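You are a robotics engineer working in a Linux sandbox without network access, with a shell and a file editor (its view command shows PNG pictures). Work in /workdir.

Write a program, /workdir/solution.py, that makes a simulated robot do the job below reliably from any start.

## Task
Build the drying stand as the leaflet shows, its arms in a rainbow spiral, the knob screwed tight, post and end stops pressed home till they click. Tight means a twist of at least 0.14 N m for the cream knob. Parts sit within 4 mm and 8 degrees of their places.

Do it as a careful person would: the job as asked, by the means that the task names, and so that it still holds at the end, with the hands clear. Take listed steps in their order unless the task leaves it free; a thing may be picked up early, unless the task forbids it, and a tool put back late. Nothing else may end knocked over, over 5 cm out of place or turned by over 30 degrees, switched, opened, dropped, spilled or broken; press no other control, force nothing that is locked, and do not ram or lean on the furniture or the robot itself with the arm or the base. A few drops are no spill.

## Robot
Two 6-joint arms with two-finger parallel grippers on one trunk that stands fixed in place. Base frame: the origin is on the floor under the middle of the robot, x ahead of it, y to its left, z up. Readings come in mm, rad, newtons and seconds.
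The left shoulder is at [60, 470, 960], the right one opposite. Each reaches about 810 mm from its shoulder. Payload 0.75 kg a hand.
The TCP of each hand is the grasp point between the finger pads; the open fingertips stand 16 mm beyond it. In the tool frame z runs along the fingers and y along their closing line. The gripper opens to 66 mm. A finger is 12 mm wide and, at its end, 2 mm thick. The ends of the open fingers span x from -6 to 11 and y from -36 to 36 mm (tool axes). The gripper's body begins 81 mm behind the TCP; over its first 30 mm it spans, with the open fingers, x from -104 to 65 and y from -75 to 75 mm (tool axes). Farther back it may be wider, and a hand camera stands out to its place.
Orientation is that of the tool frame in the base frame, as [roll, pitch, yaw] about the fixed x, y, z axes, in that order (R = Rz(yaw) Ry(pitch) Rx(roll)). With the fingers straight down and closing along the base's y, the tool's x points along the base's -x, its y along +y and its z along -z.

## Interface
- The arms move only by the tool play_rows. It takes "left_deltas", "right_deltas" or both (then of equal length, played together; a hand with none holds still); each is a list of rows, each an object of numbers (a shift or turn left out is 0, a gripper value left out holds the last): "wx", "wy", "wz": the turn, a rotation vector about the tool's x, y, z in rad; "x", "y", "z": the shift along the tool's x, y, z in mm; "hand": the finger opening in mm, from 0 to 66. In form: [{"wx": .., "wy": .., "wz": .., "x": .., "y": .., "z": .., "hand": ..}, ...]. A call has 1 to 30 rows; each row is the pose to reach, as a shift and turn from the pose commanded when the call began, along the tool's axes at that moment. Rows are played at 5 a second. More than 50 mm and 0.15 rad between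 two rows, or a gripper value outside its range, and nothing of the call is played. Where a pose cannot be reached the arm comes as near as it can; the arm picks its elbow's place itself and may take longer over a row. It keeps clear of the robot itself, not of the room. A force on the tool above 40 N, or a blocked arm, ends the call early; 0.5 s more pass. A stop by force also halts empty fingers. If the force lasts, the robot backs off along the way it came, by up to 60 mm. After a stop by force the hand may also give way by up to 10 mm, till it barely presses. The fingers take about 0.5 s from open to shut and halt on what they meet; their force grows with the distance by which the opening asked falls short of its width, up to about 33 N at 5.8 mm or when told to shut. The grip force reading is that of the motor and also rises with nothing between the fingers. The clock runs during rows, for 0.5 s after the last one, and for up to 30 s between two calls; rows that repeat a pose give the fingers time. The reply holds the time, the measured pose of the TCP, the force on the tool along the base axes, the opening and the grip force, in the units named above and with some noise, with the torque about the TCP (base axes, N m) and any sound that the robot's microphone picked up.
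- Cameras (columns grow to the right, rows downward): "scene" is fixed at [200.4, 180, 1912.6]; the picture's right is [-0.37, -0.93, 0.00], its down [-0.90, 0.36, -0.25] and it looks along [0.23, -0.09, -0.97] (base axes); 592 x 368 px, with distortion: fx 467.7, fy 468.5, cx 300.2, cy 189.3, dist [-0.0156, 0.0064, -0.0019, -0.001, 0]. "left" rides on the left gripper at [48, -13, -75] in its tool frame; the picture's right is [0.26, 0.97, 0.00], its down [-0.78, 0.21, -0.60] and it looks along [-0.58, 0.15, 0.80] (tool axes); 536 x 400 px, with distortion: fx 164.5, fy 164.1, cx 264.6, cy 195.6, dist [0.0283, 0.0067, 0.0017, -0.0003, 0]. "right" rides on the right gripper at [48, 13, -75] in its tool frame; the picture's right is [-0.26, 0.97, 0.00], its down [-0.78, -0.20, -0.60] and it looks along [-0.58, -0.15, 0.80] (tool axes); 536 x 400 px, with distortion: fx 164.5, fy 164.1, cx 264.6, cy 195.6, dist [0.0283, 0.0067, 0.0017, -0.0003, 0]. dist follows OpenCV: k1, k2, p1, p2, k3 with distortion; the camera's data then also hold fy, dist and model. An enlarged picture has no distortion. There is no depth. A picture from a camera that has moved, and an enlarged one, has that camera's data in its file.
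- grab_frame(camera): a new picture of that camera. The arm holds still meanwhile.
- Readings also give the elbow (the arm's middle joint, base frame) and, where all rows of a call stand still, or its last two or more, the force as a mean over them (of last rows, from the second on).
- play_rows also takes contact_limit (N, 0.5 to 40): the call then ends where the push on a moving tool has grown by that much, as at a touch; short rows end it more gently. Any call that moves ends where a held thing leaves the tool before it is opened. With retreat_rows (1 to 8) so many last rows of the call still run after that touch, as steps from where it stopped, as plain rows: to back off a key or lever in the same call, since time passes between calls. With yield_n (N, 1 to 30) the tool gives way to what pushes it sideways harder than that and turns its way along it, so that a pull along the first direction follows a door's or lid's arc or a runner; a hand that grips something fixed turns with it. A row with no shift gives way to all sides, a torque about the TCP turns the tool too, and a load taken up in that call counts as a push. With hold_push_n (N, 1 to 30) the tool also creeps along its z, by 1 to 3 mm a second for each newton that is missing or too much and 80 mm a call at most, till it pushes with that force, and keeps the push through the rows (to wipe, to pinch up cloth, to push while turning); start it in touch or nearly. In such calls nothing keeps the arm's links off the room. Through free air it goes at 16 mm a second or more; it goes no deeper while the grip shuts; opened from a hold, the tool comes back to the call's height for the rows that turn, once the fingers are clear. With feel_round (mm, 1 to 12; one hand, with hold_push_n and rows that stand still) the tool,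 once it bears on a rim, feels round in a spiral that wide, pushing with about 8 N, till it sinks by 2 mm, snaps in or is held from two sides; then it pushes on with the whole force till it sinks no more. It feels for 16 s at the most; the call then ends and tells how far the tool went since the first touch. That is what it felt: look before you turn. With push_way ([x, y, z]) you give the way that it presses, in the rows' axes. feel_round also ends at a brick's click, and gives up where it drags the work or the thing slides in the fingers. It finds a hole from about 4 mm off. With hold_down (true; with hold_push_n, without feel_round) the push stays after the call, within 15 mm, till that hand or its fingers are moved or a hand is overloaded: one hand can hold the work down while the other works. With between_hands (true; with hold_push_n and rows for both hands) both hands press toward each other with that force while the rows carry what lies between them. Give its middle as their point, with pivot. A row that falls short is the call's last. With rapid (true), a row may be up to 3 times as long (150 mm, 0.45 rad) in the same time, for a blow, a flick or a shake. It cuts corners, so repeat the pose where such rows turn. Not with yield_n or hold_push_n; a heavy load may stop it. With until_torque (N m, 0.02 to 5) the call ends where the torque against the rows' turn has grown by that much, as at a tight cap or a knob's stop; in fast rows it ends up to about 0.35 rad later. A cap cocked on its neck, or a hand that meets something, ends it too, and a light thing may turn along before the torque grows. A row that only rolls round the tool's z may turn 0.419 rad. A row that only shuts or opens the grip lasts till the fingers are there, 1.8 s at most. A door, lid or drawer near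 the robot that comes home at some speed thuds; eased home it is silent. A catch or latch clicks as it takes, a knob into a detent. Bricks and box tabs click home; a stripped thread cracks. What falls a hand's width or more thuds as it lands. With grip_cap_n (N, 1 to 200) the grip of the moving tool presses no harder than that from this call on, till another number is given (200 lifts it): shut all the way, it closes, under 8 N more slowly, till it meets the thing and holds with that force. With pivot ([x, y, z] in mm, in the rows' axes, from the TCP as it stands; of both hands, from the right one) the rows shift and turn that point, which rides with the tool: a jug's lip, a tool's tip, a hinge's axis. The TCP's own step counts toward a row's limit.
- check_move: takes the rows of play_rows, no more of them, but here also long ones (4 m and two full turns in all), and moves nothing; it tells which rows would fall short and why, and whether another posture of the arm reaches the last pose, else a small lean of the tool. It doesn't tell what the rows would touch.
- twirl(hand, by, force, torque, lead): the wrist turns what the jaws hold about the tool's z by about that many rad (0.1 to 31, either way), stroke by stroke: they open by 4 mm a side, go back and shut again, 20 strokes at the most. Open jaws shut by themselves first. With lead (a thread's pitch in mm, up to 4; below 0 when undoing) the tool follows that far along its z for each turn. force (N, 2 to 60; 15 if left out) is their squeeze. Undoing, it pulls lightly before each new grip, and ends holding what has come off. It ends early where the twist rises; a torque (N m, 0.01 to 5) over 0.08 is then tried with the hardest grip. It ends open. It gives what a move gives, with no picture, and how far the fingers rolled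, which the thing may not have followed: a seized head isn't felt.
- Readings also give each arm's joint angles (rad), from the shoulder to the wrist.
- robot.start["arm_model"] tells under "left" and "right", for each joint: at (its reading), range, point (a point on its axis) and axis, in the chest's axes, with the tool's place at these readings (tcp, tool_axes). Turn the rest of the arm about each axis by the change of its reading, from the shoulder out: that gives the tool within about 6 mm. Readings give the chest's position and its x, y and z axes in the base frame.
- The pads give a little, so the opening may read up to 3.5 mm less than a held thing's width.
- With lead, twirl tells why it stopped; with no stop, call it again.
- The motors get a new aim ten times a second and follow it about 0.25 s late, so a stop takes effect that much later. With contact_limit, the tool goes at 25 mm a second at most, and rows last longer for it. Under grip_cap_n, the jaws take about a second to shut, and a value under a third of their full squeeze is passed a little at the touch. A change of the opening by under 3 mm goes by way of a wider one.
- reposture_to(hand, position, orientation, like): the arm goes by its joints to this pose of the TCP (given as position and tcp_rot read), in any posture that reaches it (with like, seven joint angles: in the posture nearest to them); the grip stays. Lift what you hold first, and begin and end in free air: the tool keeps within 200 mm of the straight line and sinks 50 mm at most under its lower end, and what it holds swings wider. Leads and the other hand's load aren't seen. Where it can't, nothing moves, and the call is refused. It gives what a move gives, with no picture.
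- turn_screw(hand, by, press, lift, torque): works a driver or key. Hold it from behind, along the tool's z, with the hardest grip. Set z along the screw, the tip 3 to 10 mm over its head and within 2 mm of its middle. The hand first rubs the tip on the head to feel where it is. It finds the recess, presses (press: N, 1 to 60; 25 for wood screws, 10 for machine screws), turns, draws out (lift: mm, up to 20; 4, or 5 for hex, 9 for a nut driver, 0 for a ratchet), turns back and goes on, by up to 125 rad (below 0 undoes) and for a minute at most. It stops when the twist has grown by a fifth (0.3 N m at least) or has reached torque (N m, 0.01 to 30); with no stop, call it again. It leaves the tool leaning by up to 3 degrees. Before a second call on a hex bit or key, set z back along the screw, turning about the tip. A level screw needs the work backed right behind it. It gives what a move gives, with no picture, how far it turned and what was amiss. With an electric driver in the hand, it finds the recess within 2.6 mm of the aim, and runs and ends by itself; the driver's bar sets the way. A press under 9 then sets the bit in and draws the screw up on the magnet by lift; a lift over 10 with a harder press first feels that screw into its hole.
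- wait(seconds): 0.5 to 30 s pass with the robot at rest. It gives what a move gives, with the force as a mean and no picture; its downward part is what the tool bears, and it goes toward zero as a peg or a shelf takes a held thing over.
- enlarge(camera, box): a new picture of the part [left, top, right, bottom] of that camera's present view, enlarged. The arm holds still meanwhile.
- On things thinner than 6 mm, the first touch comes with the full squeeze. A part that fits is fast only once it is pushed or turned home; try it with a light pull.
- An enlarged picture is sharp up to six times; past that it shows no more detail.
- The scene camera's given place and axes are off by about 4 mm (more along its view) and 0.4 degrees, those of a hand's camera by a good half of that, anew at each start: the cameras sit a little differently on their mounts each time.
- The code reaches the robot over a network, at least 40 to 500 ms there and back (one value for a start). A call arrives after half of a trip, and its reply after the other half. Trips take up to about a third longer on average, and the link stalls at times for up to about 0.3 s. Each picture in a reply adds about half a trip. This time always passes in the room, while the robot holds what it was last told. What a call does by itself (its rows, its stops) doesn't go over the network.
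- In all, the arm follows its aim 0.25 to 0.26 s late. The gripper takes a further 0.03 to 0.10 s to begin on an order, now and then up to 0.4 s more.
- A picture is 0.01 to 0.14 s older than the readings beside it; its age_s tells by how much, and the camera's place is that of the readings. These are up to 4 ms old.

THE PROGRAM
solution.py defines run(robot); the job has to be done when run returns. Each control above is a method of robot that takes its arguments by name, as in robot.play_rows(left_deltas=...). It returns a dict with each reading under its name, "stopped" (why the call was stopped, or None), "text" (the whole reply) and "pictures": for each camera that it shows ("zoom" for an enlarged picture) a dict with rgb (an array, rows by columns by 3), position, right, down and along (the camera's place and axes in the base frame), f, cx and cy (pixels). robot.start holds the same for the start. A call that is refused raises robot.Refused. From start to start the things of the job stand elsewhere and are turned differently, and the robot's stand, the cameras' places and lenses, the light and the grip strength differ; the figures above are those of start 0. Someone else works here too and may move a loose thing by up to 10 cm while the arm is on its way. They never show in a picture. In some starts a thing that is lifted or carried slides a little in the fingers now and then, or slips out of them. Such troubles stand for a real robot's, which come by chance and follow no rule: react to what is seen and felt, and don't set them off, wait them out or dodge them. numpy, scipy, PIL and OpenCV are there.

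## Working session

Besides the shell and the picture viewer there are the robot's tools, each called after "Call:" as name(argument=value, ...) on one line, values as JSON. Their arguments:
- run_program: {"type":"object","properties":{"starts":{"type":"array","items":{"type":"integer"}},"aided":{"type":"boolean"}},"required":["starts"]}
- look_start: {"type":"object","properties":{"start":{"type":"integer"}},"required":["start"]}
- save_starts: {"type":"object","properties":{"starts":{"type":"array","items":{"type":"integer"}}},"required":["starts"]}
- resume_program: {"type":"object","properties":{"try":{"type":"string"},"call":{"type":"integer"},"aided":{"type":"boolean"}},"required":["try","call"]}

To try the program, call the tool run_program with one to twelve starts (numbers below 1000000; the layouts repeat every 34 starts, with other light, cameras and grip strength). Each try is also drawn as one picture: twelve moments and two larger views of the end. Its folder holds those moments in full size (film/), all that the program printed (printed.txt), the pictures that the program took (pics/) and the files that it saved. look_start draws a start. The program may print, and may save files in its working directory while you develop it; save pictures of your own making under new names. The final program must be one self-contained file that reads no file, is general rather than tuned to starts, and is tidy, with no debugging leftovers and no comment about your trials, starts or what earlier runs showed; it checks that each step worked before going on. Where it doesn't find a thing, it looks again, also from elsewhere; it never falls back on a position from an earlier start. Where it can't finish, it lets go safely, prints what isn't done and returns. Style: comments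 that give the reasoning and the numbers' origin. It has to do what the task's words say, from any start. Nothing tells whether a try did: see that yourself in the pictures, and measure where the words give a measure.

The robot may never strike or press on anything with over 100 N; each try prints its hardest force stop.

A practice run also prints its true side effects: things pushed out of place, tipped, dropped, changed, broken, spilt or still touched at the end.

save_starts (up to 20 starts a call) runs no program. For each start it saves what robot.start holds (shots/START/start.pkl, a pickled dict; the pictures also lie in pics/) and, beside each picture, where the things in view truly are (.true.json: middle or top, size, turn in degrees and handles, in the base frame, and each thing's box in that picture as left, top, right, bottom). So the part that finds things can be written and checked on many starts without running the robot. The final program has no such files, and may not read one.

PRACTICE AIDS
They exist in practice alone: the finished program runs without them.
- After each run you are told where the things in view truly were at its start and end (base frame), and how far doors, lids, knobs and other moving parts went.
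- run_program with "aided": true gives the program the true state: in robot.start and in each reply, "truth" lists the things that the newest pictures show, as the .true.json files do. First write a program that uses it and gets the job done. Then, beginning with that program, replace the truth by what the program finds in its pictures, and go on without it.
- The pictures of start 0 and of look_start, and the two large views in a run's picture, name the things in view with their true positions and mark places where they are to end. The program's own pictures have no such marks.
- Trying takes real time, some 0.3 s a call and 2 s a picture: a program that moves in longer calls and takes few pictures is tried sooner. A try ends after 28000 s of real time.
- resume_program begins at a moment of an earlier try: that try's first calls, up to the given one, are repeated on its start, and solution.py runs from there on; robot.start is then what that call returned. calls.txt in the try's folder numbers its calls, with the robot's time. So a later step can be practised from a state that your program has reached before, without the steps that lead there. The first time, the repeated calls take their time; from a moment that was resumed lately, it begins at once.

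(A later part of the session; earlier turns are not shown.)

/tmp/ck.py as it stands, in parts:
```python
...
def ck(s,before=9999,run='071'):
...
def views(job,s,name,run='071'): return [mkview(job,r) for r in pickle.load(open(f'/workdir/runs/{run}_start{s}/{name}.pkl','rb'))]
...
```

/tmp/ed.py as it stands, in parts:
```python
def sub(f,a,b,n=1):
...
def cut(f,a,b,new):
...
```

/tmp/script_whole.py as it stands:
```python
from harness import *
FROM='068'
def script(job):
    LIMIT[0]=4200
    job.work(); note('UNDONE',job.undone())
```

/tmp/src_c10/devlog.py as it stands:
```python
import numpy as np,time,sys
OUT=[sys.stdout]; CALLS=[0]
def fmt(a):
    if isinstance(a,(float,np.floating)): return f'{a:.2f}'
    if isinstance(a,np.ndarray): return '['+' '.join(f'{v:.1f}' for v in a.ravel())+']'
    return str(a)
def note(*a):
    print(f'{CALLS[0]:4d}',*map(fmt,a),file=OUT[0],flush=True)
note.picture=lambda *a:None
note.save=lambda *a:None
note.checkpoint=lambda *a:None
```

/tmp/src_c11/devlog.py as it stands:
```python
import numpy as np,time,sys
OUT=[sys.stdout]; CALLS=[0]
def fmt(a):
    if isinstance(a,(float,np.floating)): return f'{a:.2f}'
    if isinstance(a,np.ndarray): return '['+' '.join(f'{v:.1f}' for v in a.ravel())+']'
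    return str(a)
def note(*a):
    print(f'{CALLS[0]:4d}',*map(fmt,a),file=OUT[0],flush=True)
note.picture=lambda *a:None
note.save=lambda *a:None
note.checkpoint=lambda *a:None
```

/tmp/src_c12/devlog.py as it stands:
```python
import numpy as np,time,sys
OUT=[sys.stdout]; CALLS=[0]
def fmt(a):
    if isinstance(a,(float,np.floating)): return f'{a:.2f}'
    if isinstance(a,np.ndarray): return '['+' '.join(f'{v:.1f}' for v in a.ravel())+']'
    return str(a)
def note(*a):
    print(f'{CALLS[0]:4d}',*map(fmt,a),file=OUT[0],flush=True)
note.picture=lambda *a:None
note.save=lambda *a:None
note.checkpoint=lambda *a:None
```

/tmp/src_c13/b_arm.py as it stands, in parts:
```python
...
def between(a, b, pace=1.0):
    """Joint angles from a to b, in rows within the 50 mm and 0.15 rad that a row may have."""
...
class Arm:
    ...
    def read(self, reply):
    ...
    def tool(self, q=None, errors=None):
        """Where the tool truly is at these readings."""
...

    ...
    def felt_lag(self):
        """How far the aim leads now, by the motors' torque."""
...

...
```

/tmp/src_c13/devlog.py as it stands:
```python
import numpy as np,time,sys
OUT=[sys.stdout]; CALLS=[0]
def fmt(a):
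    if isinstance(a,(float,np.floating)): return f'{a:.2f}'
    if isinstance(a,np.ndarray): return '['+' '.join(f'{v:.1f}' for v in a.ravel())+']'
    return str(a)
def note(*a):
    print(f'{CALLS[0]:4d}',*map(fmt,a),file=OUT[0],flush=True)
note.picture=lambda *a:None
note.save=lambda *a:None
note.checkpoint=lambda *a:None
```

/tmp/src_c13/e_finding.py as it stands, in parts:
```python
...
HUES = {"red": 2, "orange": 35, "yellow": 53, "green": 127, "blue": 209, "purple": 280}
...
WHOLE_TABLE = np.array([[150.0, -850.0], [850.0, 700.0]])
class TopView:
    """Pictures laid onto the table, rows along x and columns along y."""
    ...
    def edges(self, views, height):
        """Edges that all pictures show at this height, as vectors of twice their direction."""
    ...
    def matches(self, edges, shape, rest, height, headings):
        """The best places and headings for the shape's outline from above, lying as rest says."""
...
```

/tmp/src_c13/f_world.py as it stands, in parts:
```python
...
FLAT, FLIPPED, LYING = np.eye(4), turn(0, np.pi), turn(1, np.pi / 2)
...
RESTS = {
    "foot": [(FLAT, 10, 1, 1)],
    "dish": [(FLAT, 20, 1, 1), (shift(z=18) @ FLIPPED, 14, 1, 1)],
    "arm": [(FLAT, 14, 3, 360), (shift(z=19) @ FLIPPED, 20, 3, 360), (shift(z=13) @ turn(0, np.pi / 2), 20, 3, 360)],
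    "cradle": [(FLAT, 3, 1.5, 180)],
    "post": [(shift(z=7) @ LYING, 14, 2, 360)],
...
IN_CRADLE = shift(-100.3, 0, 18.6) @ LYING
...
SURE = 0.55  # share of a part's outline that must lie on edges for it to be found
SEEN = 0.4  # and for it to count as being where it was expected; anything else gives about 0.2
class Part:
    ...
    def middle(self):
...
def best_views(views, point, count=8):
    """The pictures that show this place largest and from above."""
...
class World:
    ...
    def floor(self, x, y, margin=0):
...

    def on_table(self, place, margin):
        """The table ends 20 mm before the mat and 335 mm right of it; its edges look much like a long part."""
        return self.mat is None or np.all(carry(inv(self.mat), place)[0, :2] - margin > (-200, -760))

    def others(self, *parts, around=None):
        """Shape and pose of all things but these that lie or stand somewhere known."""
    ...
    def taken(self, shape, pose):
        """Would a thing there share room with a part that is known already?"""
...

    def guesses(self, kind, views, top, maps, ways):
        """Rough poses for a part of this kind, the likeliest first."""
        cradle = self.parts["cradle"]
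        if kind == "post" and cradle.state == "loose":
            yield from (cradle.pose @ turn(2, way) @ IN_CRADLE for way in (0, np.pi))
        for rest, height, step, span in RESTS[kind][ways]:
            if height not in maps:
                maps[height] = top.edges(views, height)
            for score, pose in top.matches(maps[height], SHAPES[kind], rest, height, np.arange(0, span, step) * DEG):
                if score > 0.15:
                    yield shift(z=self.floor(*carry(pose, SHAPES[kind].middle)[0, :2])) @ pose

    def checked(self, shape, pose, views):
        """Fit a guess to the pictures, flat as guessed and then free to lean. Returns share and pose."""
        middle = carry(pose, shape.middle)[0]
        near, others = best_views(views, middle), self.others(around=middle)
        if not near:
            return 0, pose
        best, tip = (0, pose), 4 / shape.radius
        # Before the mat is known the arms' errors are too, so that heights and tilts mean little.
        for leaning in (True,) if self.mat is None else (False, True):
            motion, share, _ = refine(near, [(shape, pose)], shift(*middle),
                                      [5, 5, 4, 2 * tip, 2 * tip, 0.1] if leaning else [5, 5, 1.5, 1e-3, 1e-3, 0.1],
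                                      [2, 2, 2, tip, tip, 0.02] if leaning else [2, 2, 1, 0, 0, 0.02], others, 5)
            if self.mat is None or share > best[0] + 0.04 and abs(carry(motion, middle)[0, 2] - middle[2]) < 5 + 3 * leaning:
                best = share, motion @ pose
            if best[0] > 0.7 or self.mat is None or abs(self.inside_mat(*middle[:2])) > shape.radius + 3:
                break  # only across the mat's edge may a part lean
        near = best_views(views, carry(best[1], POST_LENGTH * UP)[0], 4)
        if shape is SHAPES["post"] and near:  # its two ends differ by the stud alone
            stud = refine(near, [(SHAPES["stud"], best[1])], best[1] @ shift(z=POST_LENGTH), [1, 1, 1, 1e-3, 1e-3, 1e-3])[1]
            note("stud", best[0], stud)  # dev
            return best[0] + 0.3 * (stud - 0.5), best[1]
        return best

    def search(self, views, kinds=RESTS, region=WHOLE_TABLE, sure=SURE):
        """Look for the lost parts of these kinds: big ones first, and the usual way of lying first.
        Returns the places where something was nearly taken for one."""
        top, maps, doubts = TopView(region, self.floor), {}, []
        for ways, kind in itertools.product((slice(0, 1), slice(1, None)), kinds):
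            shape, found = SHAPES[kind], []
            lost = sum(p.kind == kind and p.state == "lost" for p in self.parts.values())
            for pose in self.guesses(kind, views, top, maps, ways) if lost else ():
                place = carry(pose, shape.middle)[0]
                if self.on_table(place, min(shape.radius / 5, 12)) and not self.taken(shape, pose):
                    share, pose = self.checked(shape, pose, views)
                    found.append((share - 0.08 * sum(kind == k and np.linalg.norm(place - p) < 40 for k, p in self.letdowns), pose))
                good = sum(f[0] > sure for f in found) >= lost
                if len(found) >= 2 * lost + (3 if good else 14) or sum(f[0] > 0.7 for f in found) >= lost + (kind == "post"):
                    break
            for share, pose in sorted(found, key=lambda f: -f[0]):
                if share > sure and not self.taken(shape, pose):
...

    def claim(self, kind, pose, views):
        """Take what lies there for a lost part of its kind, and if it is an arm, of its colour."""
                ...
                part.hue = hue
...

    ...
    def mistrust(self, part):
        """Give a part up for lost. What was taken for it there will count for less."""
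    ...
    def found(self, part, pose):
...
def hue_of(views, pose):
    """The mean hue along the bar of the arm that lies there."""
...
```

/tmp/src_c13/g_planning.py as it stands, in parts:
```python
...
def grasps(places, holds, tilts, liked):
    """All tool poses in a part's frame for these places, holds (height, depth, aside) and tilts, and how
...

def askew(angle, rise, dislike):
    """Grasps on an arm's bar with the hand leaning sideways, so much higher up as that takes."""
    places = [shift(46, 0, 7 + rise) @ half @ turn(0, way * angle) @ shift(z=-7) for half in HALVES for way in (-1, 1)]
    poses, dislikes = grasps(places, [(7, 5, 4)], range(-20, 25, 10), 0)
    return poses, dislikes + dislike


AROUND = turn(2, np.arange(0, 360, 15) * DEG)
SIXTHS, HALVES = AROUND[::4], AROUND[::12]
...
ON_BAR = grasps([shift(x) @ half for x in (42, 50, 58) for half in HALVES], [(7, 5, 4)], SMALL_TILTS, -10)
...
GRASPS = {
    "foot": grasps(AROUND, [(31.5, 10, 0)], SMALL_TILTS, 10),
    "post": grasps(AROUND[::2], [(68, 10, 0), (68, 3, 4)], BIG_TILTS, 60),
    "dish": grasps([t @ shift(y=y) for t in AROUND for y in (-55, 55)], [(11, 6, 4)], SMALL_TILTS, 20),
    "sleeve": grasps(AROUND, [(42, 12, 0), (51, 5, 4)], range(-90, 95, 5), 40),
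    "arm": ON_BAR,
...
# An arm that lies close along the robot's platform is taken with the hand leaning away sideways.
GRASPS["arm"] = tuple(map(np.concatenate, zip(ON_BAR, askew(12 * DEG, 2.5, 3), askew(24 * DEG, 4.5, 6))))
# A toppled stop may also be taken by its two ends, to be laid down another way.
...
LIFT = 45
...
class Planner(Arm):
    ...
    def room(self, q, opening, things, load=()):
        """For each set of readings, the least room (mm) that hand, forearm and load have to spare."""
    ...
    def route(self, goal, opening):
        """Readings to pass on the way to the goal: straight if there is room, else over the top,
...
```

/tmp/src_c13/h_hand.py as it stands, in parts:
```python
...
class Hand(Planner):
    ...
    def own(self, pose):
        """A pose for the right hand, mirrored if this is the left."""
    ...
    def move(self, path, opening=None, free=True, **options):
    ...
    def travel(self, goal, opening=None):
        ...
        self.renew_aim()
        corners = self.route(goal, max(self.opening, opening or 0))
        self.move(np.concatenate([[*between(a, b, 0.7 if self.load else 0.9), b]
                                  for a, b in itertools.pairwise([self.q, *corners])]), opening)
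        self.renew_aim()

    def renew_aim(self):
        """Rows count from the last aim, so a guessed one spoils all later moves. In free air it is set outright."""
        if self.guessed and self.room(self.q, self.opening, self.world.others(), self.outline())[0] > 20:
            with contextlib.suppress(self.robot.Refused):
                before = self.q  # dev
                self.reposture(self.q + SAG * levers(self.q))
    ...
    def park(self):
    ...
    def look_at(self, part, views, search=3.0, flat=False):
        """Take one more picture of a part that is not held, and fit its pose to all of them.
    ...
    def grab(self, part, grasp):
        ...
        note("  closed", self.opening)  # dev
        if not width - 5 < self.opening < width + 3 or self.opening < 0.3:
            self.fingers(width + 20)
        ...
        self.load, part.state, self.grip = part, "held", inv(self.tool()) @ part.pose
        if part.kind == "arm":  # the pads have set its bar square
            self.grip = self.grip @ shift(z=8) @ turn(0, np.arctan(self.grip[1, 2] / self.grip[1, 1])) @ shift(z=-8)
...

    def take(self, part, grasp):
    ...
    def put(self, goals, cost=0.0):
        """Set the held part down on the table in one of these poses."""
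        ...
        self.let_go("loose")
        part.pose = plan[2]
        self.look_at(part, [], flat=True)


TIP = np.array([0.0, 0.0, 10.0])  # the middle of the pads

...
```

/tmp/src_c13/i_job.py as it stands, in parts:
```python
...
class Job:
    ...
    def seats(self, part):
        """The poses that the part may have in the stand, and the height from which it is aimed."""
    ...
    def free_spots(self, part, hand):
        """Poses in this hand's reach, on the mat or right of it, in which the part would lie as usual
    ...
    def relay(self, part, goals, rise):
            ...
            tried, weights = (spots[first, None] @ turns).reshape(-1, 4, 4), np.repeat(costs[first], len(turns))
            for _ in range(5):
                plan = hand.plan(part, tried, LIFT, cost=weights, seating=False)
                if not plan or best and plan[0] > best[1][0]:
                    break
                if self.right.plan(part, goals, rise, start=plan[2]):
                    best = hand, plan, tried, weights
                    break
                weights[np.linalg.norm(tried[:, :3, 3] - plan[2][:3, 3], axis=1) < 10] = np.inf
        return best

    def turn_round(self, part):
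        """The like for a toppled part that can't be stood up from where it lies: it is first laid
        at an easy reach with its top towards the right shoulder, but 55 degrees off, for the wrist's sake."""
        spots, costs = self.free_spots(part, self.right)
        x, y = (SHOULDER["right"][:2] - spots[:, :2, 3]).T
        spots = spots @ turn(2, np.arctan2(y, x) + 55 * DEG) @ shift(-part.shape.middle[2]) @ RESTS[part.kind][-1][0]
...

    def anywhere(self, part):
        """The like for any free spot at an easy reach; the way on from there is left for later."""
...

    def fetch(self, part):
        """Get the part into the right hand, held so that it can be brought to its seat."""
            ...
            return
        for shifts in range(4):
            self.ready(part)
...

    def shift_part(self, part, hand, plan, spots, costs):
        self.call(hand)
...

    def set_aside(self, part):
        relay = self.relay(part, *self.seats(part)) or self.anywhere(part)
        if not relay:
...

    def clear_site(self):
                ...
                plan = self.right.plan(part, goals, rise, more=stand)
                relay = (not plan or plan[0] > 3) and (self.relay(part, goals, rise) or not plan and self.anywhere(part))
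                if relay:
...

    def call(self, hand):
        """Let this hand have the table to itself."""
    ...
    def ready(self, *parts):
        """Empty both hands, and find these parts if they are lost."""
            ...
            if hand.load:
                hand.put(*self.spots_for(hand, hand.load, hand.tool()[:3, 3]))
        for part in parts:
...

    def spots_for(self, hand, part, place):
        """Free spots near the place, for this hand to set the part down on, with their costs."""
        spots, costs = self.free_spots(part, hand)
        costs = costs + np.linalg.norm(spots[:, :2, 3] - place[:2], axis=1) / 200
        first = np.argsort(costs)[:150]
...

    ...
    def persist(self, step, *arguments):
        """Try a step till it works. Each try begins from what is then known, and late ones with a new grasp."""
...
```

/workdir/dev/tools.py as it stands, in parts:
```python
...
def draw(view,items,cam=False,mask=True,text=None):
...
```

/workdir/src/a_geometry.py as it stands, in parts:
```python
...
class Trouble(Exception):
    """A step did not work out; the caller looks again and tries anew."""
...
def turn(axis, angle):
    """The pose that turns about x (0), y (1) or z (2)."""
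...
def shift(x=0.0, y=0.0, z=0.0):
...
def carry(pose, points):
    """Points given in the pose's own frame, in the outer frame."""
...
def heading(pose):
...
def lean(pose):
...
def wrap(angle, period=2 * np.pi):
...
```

View /tmp/a.png

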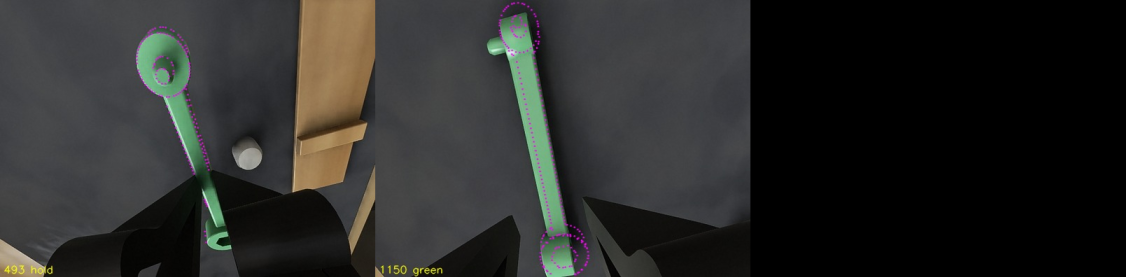

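```bash
cd /workdir; cat > /tmp/e.py <<'EOF'
from ed import *
sub('h_hand.py','''        corners = self.route(goal, max(self.opening, opening or 0))
        self.move(np.concatenate([[*between(a, b, 0.7 if self.load else 0.9), b]
                                  for a, b in itertools.pairwise([self.q, *corners])]), opening)
''','''        corners = self.route(goal, max(self.opening, opening or 0))
        path = np.concatenate([[*between(a, b, 0.7 if self.load else 0.9), b] for a, b in itertools.pairwise([self.q, *corners])])
        if opening is not None and abs(opening - self.opening) > 2:  # the fingers may be round something at first
            rooms = [self.room(np.r_[[self.q], path], width, self.world.others()) for width in (self.opening, opening)]
            first = np.argmax([*np.min(rooms, axis=0)[:-1] > 15, True])
            if first:
                self.move(path[:first], free=False)
                path = path[first - 1:]
        self.move(path, opening)
''')
sub('f_world.py','''    "arm": [(FLAT, 14, 3, 360), (shift(z=19) @ FLIPPED, 20, 3, 360), (shift(z=13) @ turn(0, np.pi / 2), 20, 3, 360)],''',
'''    "arm": [(FLAT, 14, 3, 360), (shift(z=18) @ turn(1, -1.5 * DEG) @ FLIPPED, 20, 3, 360),
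            *((shift(z=15) @ turn(1, 3 * DEG) @ turn(0, way * np.pi / 2), 20, 3, 360) for way in (-1, 1))],''')
sub('f_world.py','''                place = carry(pose, shape.middle)[0]
                if self.on_table(place, min(shape.radius / 5, 12)) and not self.taken(shape, pose):
                    share, pose = self.checked(shape, pose, views)
                    found.append((share - 0.08 * sum(kind == k and np.linalg.norm(place - p) < 40 for k, p in self.letdowns), pose))
''','''                if self.on_table(shape, pose) and not self.taken(shape, pose):
                    share, pose = self.checked(shape, pose, views)
                    found.append((share - self.doubt(kind, pose, views) if share > SEEN else share, pose))
''')
sub('f_world.py','''    def on_table(self, place, margin):
        """The table ends 20 mm before the mat and 335 mm right of it; its edges look much like a long part."""
        return self.mat is None or np.all(carry(inv(self.mat), place)[0, :2] - margin > (-200, -760))''',
'''    def on_table(self, shape, pose):
        """The table ends 20 mm before the mat and 335 mm right of it; its edges look much like a long part."""
        margin = min(shape.radius / 4, 16)
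        return self.mat is None or np.all(carry(inv(self.mat) @ pose, shape.middle)[0, :2] - margin > (-200, -760))''')
sub('f_world.py','''    def claim(self, kind, pose, views):''','''    def doubt(self, kind, pose, views):
        """How much less a find is worth than its edges say: by its place, and for an arm by its colour."""
        shape, lost = SHAPES[kind], [hue for name, hue in HUES.items() if self.parts[name].state == "lost"]
        if not self.on_table(shape, pose) or kind == "arm" and np.abs(wrap(hue_of(views, pose) - np.array(lost), 360)).min() > 40:
            return 1
        return 0.08 * sum(kind == what and np.linalg.norm(carry(pose, shape.middle) - place) < 40 for what, place in self.letdowns)

    def claim(self, kind, pose, views):''')
sub('g_planning.py','''def askew(angle, rise, dislike):
    """Grasps on an arm's bar with the hand leaning sideways, so much higher up as that takes."""
    places = [shift(46, 0, 7 + rise) @ half @ turn(0, way * angle) @ shift(z=-7) for half in HALVES for way in (-1, 1)]
    poses, dislikes = grasps(places, [(7, 5, 4)], range(-20, 25, 10), 0)''','''def askew(angle, rise, dislike, depth=5):
    """Grasps on an arm's bar with the hand leaning sideways, so much higher up as that takes."""
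    places = [shift(46, 0, 7 + rise) @ half @ turn(0, way * angle * DEG) @ shift(z=-7) for half in HALVES for way in (-1, 1)]
    poses, dislikes = grasps(places, [(7, depth, 4)], range(-20, 25, 10), 0)''')
sub('g_planning.py','''GRASPS["arm"] = tuple(map(np.concatenate, zip(ON_BAR, askew(12 * DEG, 2.5, 3), askew(24 * DEG, 4.5, 6))))''',
'''# One on its side or back is taken across the corners of its bar (8 by 12 mm), to be rolled over.
GRASPS["arm"] = tuple(map(np.concatenate, zip(ON_BAR, askew(12, 2.5, 3), askew(24, 4.5, 6),
                                              *(askew(angle, -1, 0, 3.5) for angle in (56, 124, 146)))))''')
sub('h_hand.py','''        if not width - 5 < self.opening < width + 3 or self.opening < 0.3:''','''        toppled = part.kind == "arm" and lean(part.pose) > 45 * DEG
        if not width - 5 < self.opening < width + (8 if toppled else 3) or self.opening < 0.3:''')
sub('h_hand.py','''        if part.kind == "arm":  # the pads have set its bar square''','''        if part.kind == "arm" and not toppled:  # the pads have set its bar square''')
sub('h_hand.py','''        part.pose = plan[2]
        self.look_at(part, [], flat=True)''','''        part.pose = plan[2]
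        if part.kind == "arm" and lean(part.pose) > 10 * DEG:  # it has rolled on by itself
            part.state = "lost"
        else:
            self.look_at(part, [], flat=True)''')
cut('i_job.py','    def turn_round(self, part):','    def fetch(self','''    def any_hand(self, part, spots_of):
        """The like for the spots and their costs that this function gives for each hand."""
        for hand in self.hands:
            spots, costs = spots_of(hand)
            plan = len(spots) and hand.plan(part, spots, LIFT, cost=costs, seating=False)
            if plan:
                return hand, plan, spots, costs
        return None

    def turn_round(self, part):
        """A toppled part that can't be stood up from where it lies is first laid at an easy reach
        with its top towards the right shoulder, but 55 degrees off, for the wrist's sake."""
        spots, costs = self.free_spots(part, self.right)
        x, y = (SHOULDER["right"][:2] - spots[:, :2, 3]).T
        spots = spots @ turn(2, np.arctan2(y, x) + 55 * DEG) @ shift(-part.shape.middle[2]) @ RESTS[part.kind][-1][0]
        costs = costs + ((np.hypot(x, y) - 540) / 60) ** 2
        first = np.argsort(costs)[:12]
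        return self.any_hand(part, lambda _: ((spots[first, None] @ AROUND).reshape(-1, 4, 4), np.repeat(costs[first], len(AROUND))))

    def roll_over(self, arm):
        """The hand can lean by 36 degrees either way over the table. So a toppled arm is rolled
        by 72 degrees, and let go with its hub just clear, to settle a quarter turn nearer upright."""
        roll = np.arctan2(*arm.pose[2, 1:3])
        rolled = shift(z=18) @ turn(0, np.sign(roll) * (108 if abs(roll) > 135 * DEG else 18) * DEG) @ shift(z=-6)

        def spots_of(hand):
            spots, costs = self.spots_for(hand, arm)
            return spots @ rolled, costs

        return self.any_hand(arm, spots_of)

    def next_spot(self, part, goals, rise):
        """How to get on with a part that the right hand can't bring to a goal from where it lies."""
        toppled = lean(part.pose) > 45 * DEG
        if toppled and part.kind == "arm":
            return self.roll_over(part)
        return (self.relay(part, goals, rise) or toppled and part.kind in ("sleeve", "knob", "stop") and self.turn_round(part)
                or self.any_hand(part, lambda hand: self.spots_for(hand, part)))

''')
cut('i_job.py','        for shifts in range(4):','    def shift_part(','''        for _ in range(5):
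            self.ready(part)
            plan = self.right.plan(part, goals, rise)
            relay = self.next_spot(part, goals, rise) if not plan else plan[0] > 4 and self.relay(part, goals, rise)
            note("fetch", part.name, plan and plan[0], relay and (relay[0].side, round(relay[1][0], 1)))  # dev
            if plan and (not relay or plan[0] < relay[1][0] + 2):
                self.call(self.right)
                return self.right.take(part, plan[1])
            if not relay:
                break
            self.shift_part(part, *relay)
        self.world.mistrust(part)
        raise Trouble(f"the {part.name} is out of reach")

''')
sub('i_job.py','self.relay(part, *self.seats(part)) or self.anywhere(part)','self.next_spot(part, *self.seats(part))')
sub('i_job.py','''relay = (not plan or plan[0] > 3) and (self.relay(part, goals, rise) or not plan and self.anywhere(part))''','''relay = self.next_spot(part, goals, rise) if not plan else plan[0] > 3 and self.relay(part, goals, rise)''')
sub('i_job.py','''    def spots_for(self, hand, part, place):
        """Free spots near the place, for this hand to set the part down on, with their costs."""
        spots, costs = self.free_spots(part, hand)
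''','''    def spots_for(self, hand, part):
        """Free spots for this hand to set the part down on, and their costs: near where it holds
        the part, or else at an easy reach."""
        spots, costs = self.free_spots(part, hand)
        place = (hand.tool() if hand.load else hand.own(shift(450, -200)))[:3, 3]
''')
sub('i_job.py','hand.put(*self.spots_for(hand, hand.load, hand.tool()[:3, 3]))','hand.put(*self.spots_for(hand, hand.load))')
EOF
PYTHONPATH=/tmp python3 /tmp/e.py; cat > /tmp/t4.py <<'EOF'
from ck import *
job=ck(55,500); job.right.load=None
g=job.parts['green']; g.state='lost'
for n in (506,513,540,576,998,1148):
    vs=views(job,55,f'search_{n}'); g.state='lost'
    t=time.time(); d=job.world.search(vs,['arm'],[np.array([200,-350]),np.array([700,150])])
    print(n,g.state,g.middle,np.arctan2(*g.pose[2,1:3])/DEG,len(d),round(time.time()-t))
    if g.state=='loose': P=g.pose
g.pose=P; g.state='loose'; job.ready(g); print(g.pose)
for pose in (P,shift(*P[:2,3],736)@turn(2,heading(P))@RESTS['arm'][1][0],shift(*P[:2,3],736)@turn(2,heading(P))@RESTS['arm'][2][0],shift(*P[:2,3],736)@turn(2,heading(P))@RESTS['arm'][3][0]):
    g.pose=pose; t=time.time()
    r=job.next_spot(g,*job.seats(g)); print(r and (r[0].side,r[1][0],(g.pose@r[1][1])[:3,2:].T,(r[1][2]@r[1][1])[:3,2:].T,np.arctan2(*r[1][2][2,1:3])/DEG),time.time()-t)
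EOF
cd dev; export PYTHONPATH=$PYTHONPATH:/workdir/src:/workdir/dev:/tmp; python3 /tmp/t4.py 2>&1 | grep -v rejected
```

```text
Traceback (most recent call last):
  File "/tmp/t4.py", line 1, in <module>
    from ck import *
  File "/tmp/ck.py", line 2, in <module>
    from harness import *
  File "/workdir/dev/harness.py", line 5, in <module>
    from j_stand import *
  File "/workdir/src/j_stand.py", line 1, in <module>
    from i_job import *
  File "/workdir/src/i_job.py", line 1, in <module>
    from h_hand import *
  File "/workdir/src/h_hand.py", line 36
    first = np.argmax([*np.min(rooms, axis=0)[:-1] > 15, True])
                                                   ^
SyntaxError: invalid syntax
```

```bash
cd /workdir; sed -i 's/first = np.argmax(\[\*np.min(rooms, axis=0)\[:-1\] > 15, True\])/first = np.argmax(np.r_[np.min(rooms, axis=0)[:-1] > 15, True])/' src/h_hand.py; cd dev; export PYTHONPATH=$PYTHONPATH:/workdir/src:/workdir/dev:/tmp; python3 /tmp/t4.py 2>&1 | grep -v rejected
```

```text
506 lost [365.   -9.2 777.8] -0.598457458582421 0 3
513 lost [365.   -9.2 777.8] -0.598457458582421 0 4
540 lost [365.   -9.2 777.8] -0.598457458582421 0 3
576 lost [365.   -9.2 777.8] -0.598457458582421 1 4
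998 lost [365.   -9.2 777.8] -0.598457458582421 1 4
1148 lost [365.   -9.2 777.8] -0.598457458582421 0 4
Traceback (most recent call last):
  File "/tmp/t4.py", line 9, in <module>
    g.pose=P; g.state='loose'; job.ready(g); print(g.pose)
           ^
NameError: name 'P' is not defined. Did you mean: 'UP'?
```

```bash
cd /workdir/dev; export PYTHONPATH=$PYTHONPATH:/workdir/src:/workdir/dev:/tmp; cat > /tmp/t5.py <<'EOF'
from ck import *
job=ck(55,500); job.right.load=None; W=job.world
g=job.parts['green']; g.state='lost'; S=g.shape
ims=[]
for n in (540,1148):
    vs=views(job,55,f'search_{n}')
    top=TopView([np.array([300,-250]),np.array([600,50])],W.floor)
    for k,(rest,h,step,span) in enumerate(RESTS['arm']):
        ms=top.matches(top.edges(vs,h),S,rest,h,np.arange(0,span,step)*DEG)
        for sc,p in ms[:3]:
            p=shift(z=736)@p; sh,q=W.checked(S,p,vs)
            print(n,k,round(sc,2),p[:3,3],round(heading(p)/DEG),round(sh,2),q[:3,3],round(np.arctan2(*q[2,1:3])/DEG),round(np.arcsin(q[2,0])/DEG,1),W.doubt('arm',q,vs),W.taken(S,p))
            if k>=2 and sc==ms[0][0]:
                v=best_views(vs,carry(q,S.middle)[0])[-1]; ims.append(cv2.resize(draw(v,[(S,q)],mask=False,text=f'{n} {k}'),(536,400)))
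cv2.imwrite('/tmp/a.png',np.vstack([np.hstack(ims[:2]),np.hstack(ims[2:])]))
EOF
python3 /tmp/t5.py
```

```text
540 0 0.4 [ 579.  -148.1  736. ] 90 0.37 [ 588.5 -150.5  737.2] -34 1.3 1 False
540 0 0.39 [ 577.7 -148.   736. ] -87 0.4 [ 588.2 -153.9  735.9] 31 7.4 1 False
540 0 0.34 [452.  -40.2 736. ] -105 0.39 [448.2 -47.2 740.6] 0 -0.1 0.0 False
540 1 0.43 [449.  -44.8 754. ] -105 0.39 [447.7 -46.7 752.5] 180 1.5 0.0 False
540 1 0.39 [ 574.5 -146.6  754. ] 90 0.47 [ 580.8 -149.5  748.2] 149 1.5 1 True
540 1 0.39 [ 574.5 -146.4  754. ] -90 0.44 [ 579.1 -150.   750. ] -157 -0.6 1 True
540 2 0.83 [439.  -43.2 751. ] -102 0.77 [438.4 -46.6 751.6] -90 -3.1 0.0 False
540 2 0.75 [ 422.  -179.3  751. ] 78 0.43 [ 422.2 -177.3  749.9] -90 -2.9 0.0 False
540 2 0.7 [440.5 -31.2 751. ] -102 0.52 [441.2 -34.7 752.3] -90 -3.0 0.0 False
540 3 0.78 [451.  -45.2 751. ] -102 0.59 [450.5 -49.2 751.5] 90 -3.1 0.0 False
540 3 0.77 [ 410.  -177.3  751. ] 78 0.44 [ 410.4 -173.4  749.6] 90 -2.9 0.0 False
540 3 0.66 [ 413.  -165.3  751. ] 78 0.48 [ 411.8 -166.5  749.4] 90 -2.9 0.0 False
1148 0 0.38 [449.  -49.2 736. ] -105 0.32 [446.  -47.8 737. ] 0 -0.0 0.0 False
1148 0 0.37 [ 579.  -149.6  736. ] 90 0.3 [ 580.2 -150.3  733. ] 0 0.0 1 False
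1148 0 0.36 [ 579.  -150.9  736. ] -90 0.36 [ 579.8 -151.   727.1] 0 4.2 1 False
1148 1 0.48 [446.2 -47.1 754. ] -102 0.35 [446.3 -47.3 753.8] 180 1.4 0.0 False
1148 1 0.31 [439.  -64.6 754. ] -99 0.3 [438.9 -62.8 751.7] -180 1.4 0.0 False
1148 1 0.31 [ 420.5 -183.4  754. ] 81 0.35 [ 419.8 -181.8  751.2] -180 1.5 0.0 False
1148 2 0.78 [439.  -46.2 751. ] -102 0.76 [438.2 -46.7 751.7] -90 -3.1 0.0 False
1148 2 0.66 [ 423.5 -180.8  751. ] 78 0.45 [ 423.7 -182.1  751.4] -90 -2.8 0.0 False
1148 2 0.63 [437.8 -34.2 751. ] -99 0.52 [439.4 -39.7 752. ] -90 -3.0 0.0 False
1148 3 0.69 [451.  -49.7 751. ] -102 0.5 [454.9 -50.3 751.9] 90 -3.0 0.0 False
1148 3 0.67 [ 411.5 -178.8  751. ] 78 0.44 [ 411.8 -179.7  751.9] 90 -2.9 0.0 False
1148 3 0.6 [449.9 -36.8 751. ] -99 0.43 [452.3 -37.2 752.3] 90 -3.0 0.0 False
```

View /tmp/a.png

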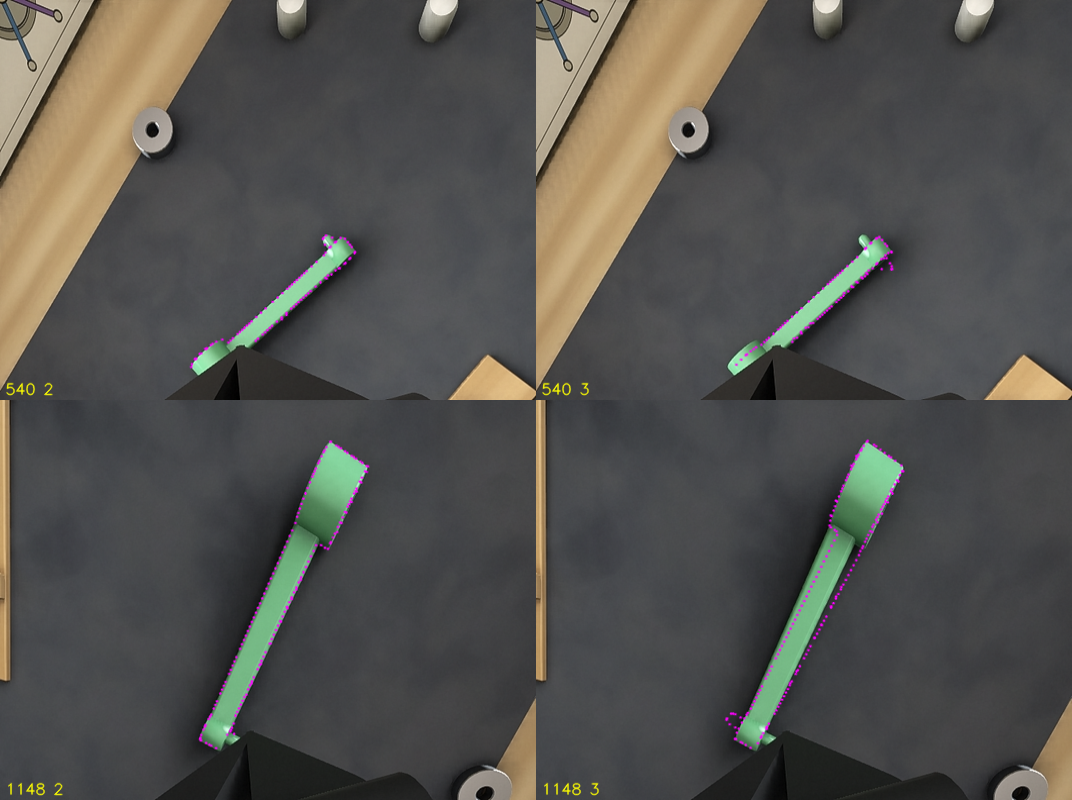

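```bash
cd /workdir; cat > /tmp/e.py <<'EOF'
from ed import *
cut('f_world.py','    def guesses(self','    def checked(','''    def guesses(self, kind, views, top, maps, rests):
        """Rough poses for a part of this kind, the likeliest first, and each way of lying in turn."""
        cradle, shape = self.parts["cradle"], SHAPES[kind]
        if kind == "post" and cradle.state == "loose":
            yield from (cradle.pose @ turn(2, way) @ IN_CRADLE for way in (0, np.pi))
        maps.update({height: top.edges(views, height) for height in {rest[1] for rest in rests} - set(maps)})
        matches = [top.matches(maps[height], shape, rest, height, np.arange(0, span, step) * DEG)
                   for rest, height, step, span in rests]
        for score, pose in itertools.chain(*zip(*matches)):
            if score > 0.15:
                yield shift(z=self.floor(*carry(pose, shape.middle)[0, :2])) @ pose

''')
cut('f_world.py','    def search(self, views','            for share, pose in sorted(found','''    def search(self, views, kinds=RESTS, region=WHOLE_TABLE, sure=SURE):
        """Look for the lost parts of these kinds; of several, big ones first and the usual way of lying first.
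        Returns the places where something was nearly taken for one."""
        top, maps, doubts = TopView(region, self.floor), {}, []
        for ways, kind in itertools.product((slice(0, 1), slice(1, None)) if len(kinds) > 1 else [slice(None)], kinds):
            shape, rests, found = SHAPES[kind], RESTS[kind][ways], []
            lost = sum(p.kind == kind and p.state == "lost" for p in self.parts.values())
            for pose in self.guesses(kind, views, top, maps, rests) if lost and rests else ():
                if self.on_table(shape, pose) and not self.taken(shape, pose):
                    share, pose = self.checked(shape, pose, views)
                    found.append((share - self.doubt(kind, pose, views) if share > SEEN else share, pose))
                good, fine = (sum(f[0] > limit for f in found) for limit in (sure, 0.7))
                if len(found) >= len(rests) * (2 * lost + (3 if good >= lost else 14)) or fine >= lost + (kind == "post"):
                    break
''')
EOF
PYTHONPATH=/tmp python3 /tmp/e.py; cd dev; export PYTHONPATH=$PYTHONPATH:/workdir/src:/workdir/dev:/tmp; python3 /tmp/t4.py 2>&1 | grep -v rejected
```

```text
   0 claimed green 134.80
   0 found arm 0.71 [438.5 -47.1 751.4] 90.03
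506 loose [ 438.4 -102.2  748.5] -90.02709923652621 0 3
   0 claimed green 134.80
   0 found arm 0.71 [438.5 -47.1 751.4] 90.03
513 loose [ 438.4 -102.2  748.5] -90.02709923652621 0 4
   0 claimed green 133.97
   0 found arm 0.77 [438.4 -46.5 751.6] 89.95
540 loose [ 438.1 -101.6  748.7] -89.94853347272709 0 4
   0 claimed green 133.64
   0 found arm 0.75 [437.9 -47.0 751.2] 90.01
576 loose [ 437.9 -102.1  748.2] -90.01310789455505 1 4
   0 claimed green 134.98
   0 found arm 0.77 [438.5 -47.4 751.6] 90.09
998 loose [ 438.2 -102.5  748.6] -90.08517302331691 1 4
   0 claimed green 134.23
   0 found arm 0.76 [438.2 -46.7 751.7] 90.13
1148 loose [ 438.  -101.8  748.8] -90.12618125616133 0 4
[[ -0.2   0.    1.  438.2]
 [ -1.    0.1  -0.2 -46.7]
 [ -0.1  -1.   -0.  751.7]
 [  0.    0.    0.    1. ]]
('right', np.float64(2.1259410459574317), array([[ -0.4,   0.5,  -0.8],
       [442. , -95.4, 760. ]]), array([[   0.6,   -0.3,   -0.7],
       [ 409. , -222.2,  764.3]]), np.float64(-18.0)) 1.9842102527618408
('right', np.float64(0.4535729032333025), array([[  0.5,  -0.1,  -0.8],
       [422.3, -90.3, 759.6]]), array([[   0. ,    0.6,   -0.8],
       [ 407.3, -213.7,  763.9]]), np.float64(108.0)) 2.176443576812744
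('right', np.float64(2.4215402010293734), array([[ -0.4,   0.5,  -0.8],
       [442. , -95.4, 759.4]]), array([[   0.6,   -0.3,   -0.7],
       [ 409. , -222.2,  764.3]]), np.float64(-18.0)) 2.014289379119873
('right', np.float64(0.8847733758462492), array([[  0.6,  -0.1,  -0.8],
       [416.3, -89.7, 758.9]]), array([[   0. ,    0.6,   -0.8],
       [ 407.3, -213.7,  763.9]]), np.float64(18.0)) 2.7104082107543945
```

```bash
cd /workdir; cp dev/script.py /tmp/script_whole.py; cat > dev/script.py <<'EOF'
from harness import *
FROM='071'
def script(job):
    LIMIT[0]=900
    h=job.right; h.load=None; g=job.parts['green']; g.state='lost'
    rep=job.robot.wait(seconds=.5); h.read(rep); h.aim=h.rest(h.q)+h.felt_lag(); h.guessed=True
    g.pose=shift(440,-100,736)
    job.ready(g)
    roll=np.arctan2(*g.pose[2,1:3])
    rolled=shift(z=18)@turn(0,np.sign(roll)*162*DEG)@shift(z=-6)
    r=job.any_hand(g, lambda hand: (job.spots_for(hand,g)[0]@rolled, job.spots_for(hand,g)[1]))
    job.shift_part(g,*r)
    job.persist(job.mount,g)
    job.right.park()
EOF
```

```text
(no output)
```

Call:
resume_program(try="071_start55", call=497)

```text
start 55: the program ran to its end; ended at 1116 s after 124 calls; force stops 0; side effects: none; picture: runs/072_start55/film.png
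truly, at the start (base frame, mm): cream stand foot middle [445.0, -60.0, 756.0], turned -90.0 degrees; white drip dish middle [531.0, 313.0, 745.0], turned 57.0 degrees; white sleeve middle [633.0, 99.0, 742.0], turned -96.0 degrees; red stand arm middle [358.0, -330.0, 747.0], turned 87.0 degrees; orange stand arm middle [396.0, 54.0, 747.0], turned -13.0 degrees; yellow stand arm middle [410.0, -330.0, 747.0], turned -90.0 degrees; green stand arm middle [437.0, 165.0, 747.0], turned -39.0 degrees; blue stand arm middle [263.0, -299.0, 747.0], turned 104.0 degrees; purple stand arm middle [345.0, 210.0, 747.0], turned 90.0 degrees; steel collar middle [585.0, -151.0, 740.0], turned -84.0 degrees; steel post middle [280.0, -67.0, 755.0], turned 176.0 degrees; white end stop middle [442.0, -216.0, 746.0], turned 105.0 degrees; white end stop middle [465.0, -307.0, 746.0], turned -52.0 degrees; white end stop middle [455.0, -381.0, 746.0], turned -30.0 degrees; white end stop middle [545.0, -260.0, 746.0], turned -90.0 degrees; white end stop middle [545.0, -310.0, 746.0], turned -90.0 degrees
truly, at the end (base frame, mm): cream stand foot middle [407.0, -675.0, 750.0], turned -106.0 degrees; white drip dish middle [408.0, -675.0, 779.0], turned -131.0 degrees; white sleeve middle [408.0, -675.0, 803.0], turned 81.0 degrees; red stand arm middle [444.0, -716.0, 844.0], turned -49.0 degrees; orange stand arm middle [461.0, -664.0, 861.0], turned 11.0 degrees; yellow stand arm middle [425.0, -622.0, 879.0], turned 71.0 degrees; green stand arm middle [370.0, -634.0, 897.0], turned 132.0 degrees; blue stand arm middle [607.0, -613.0, 741.0], turned -60.0 degrees; purple stand arm middle [345.0, 210.0, 747.0], turned 90.0 degrees; steel collar middle [585.0, -151.0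, 740.0], turned -84.0 degrees; steel post middle [407.0, -675.0, 853.0], turned 71.0 degrees; white end stop middle [339.0, -6.0, 746.0], turned 144.0 degrees; white end stop middle [465.0, -307.0, 746.0], turned -52.0 degrees; white end stop middle [455.0, -381.0, 746.0], turned -30.0 degrees; white end stop middle [545.0, -260.0, 746.0], turned -90.0 degrees; white end stop middle [545.0, -310.0, 746.0], turned -90.0 degrees
```

```bash
cd /workdir; cp /tmp/script_whole.py dev/script.py; grep -v "move\|rejected\|settle\|enter\|lower" runs/072_start55/log.txt | cut -c1-130
```

```text
 494 RESUMED /workdir/dev/ck/071_start55_494.npy 330.70
 496    renewed [0.3 0.0 -3.5 -0.1 3.4 0.6] [2.0 0.0 0.4]
 506 claimed green 134.45
 506 found arm 0.73 [438.1 -46.9 751.4] 90.00
 508   look_at green 0.77 0.77 [-0.9 0.2 0.1] [0.0 -2.1 -0.6]
 510   look_at green 0.71 0.69 [-0.1 0.1 0.3] [-0.3 0.1 -0.3]
 512   look_at green 0.70 0.68 [0.2 -0.1 -0.3] [0.2 -0.1 0.2]
 513   closed 14.20
 515   hold green 0.74 [0.4 1.0 0.9 0.3 -0.1 0.1] 14.20
 517   hold green 0.73 [1.3 -0.2 1.1 -0.6 -0.3 -0.2] 14.20
 531 claimed green 132.71
 531 found arm 0.75 [455.3 -209.4 754.4] 178.36
 531 fetch green None ('right', np.float64(0.2))
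 533   look_at green 0.72 0.72 [-0.4 -0.1 0.6] [-2.1 0.2 0.3]
 535   look_at green 0.67 0.66 [0.0 0.2 -0.4] [-0.4 -0.5 -0.2]
 537   look_at green 0.65 0.62 [0.0 0.0 0.0] [-0.1 0.1 0.1]
 538   closed 7.90
 540   hold green 0.61 [0.5 -3.7 -1.1 -16.0 -1.3 0.5] 7.90
 542   hold green 0.65 [-2.7 -2.1 3.8 -5.8 2.7 0.7] 7.80
 556 claimed green 132.76
 556 found arm 0.74 [437.7 -185.9 752.0] 89.92
 556 fetch green None ('right', np.float64(0.6))
 558   look_at green 0.77 0.77 [-0.3 -0.1 0.7] [0.3 0.4 0.3]
 560   look_at green 0.74 0.74 [0.1 -0.0 -0.0] [-0.2 0.1 0.1]
 563   look_at green 0.73 0.71 [-0.1 0.1 -0.3] [0.2 -0.2 -0.2]
 564   closed 14.20
 566   hold green 0.73 [-0.6 1.5 0.1 0.8 -0.1 0.1] 14.20
 568   hold green 0.76 [0.0 -0.5 -0.7 0.5 0.0 -0.1] 14.20
 582 claimed green 130.82
 582 found arm 0.76 [452.6 -204.6 736.7] 0.01
 582 fetch green 0.02 False
 584   look_at green 0.74 0.74 [-0.2 0.2 1.2] [0.2 1.2 -0.0]
 586   look_at green 0.74 0.74 [0.5 0.7 -0.8] [-1.6 0.7 -0.1]
 588   look_at green 0.77 0.80 [-0.3 -0.4 1.1] [-0.0 -0.1 -0.1]
 589   closed 7.80
 591   hold green 0.79 [1.3 1.2 0.9 -0.9 -3.0 -0.3] 7.80
 592 CHECKPOINT green held clock 1077.20 real 177
 592   lookout [-0.0 -55.0 12.0]
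 592   lookout [80.0 0.0 12.0]
 594   hold green 0.77 [0.3 -1.4 0.3 -0.2 0.8 0.2] 7.80
 595   base 0.62 0.62 [0.3 0.1 1.4] [-0.2 0.1 -3.5]
 597   hold green 0.81 [0.1 -0.1 0.3 0.3 -0.1 -0.0] 7.80
 598   base 0.59 0.56 [0.2 -0.1 0.3] [-0.2 0.1 -3.5]
 606   hold green 0.81 [0.2 0.1 -0.1 -0.0 0.2 0.1] 7.80
 608   hold green 0.80 [-0.1 0.2 0.0 0.1 0.1 -0.0] 7.80
 610   hold green 0.79 [-0.2 -0.1 -0.0 -0.0 0.0 0.1] 7.80
 612   hold green 0.79 [-0.0 0.1 0.4 0.1 -0.1 0.0] 7.80
 616   look_at green 0.79 0.79 [1.1 1.7 -0.3] [-1.8 -0.5 -2.5]
 616   seated [0.2 0.6 1.2 1.0 1.6 -2.5]
 618 END real 215 clock 1115.40
```

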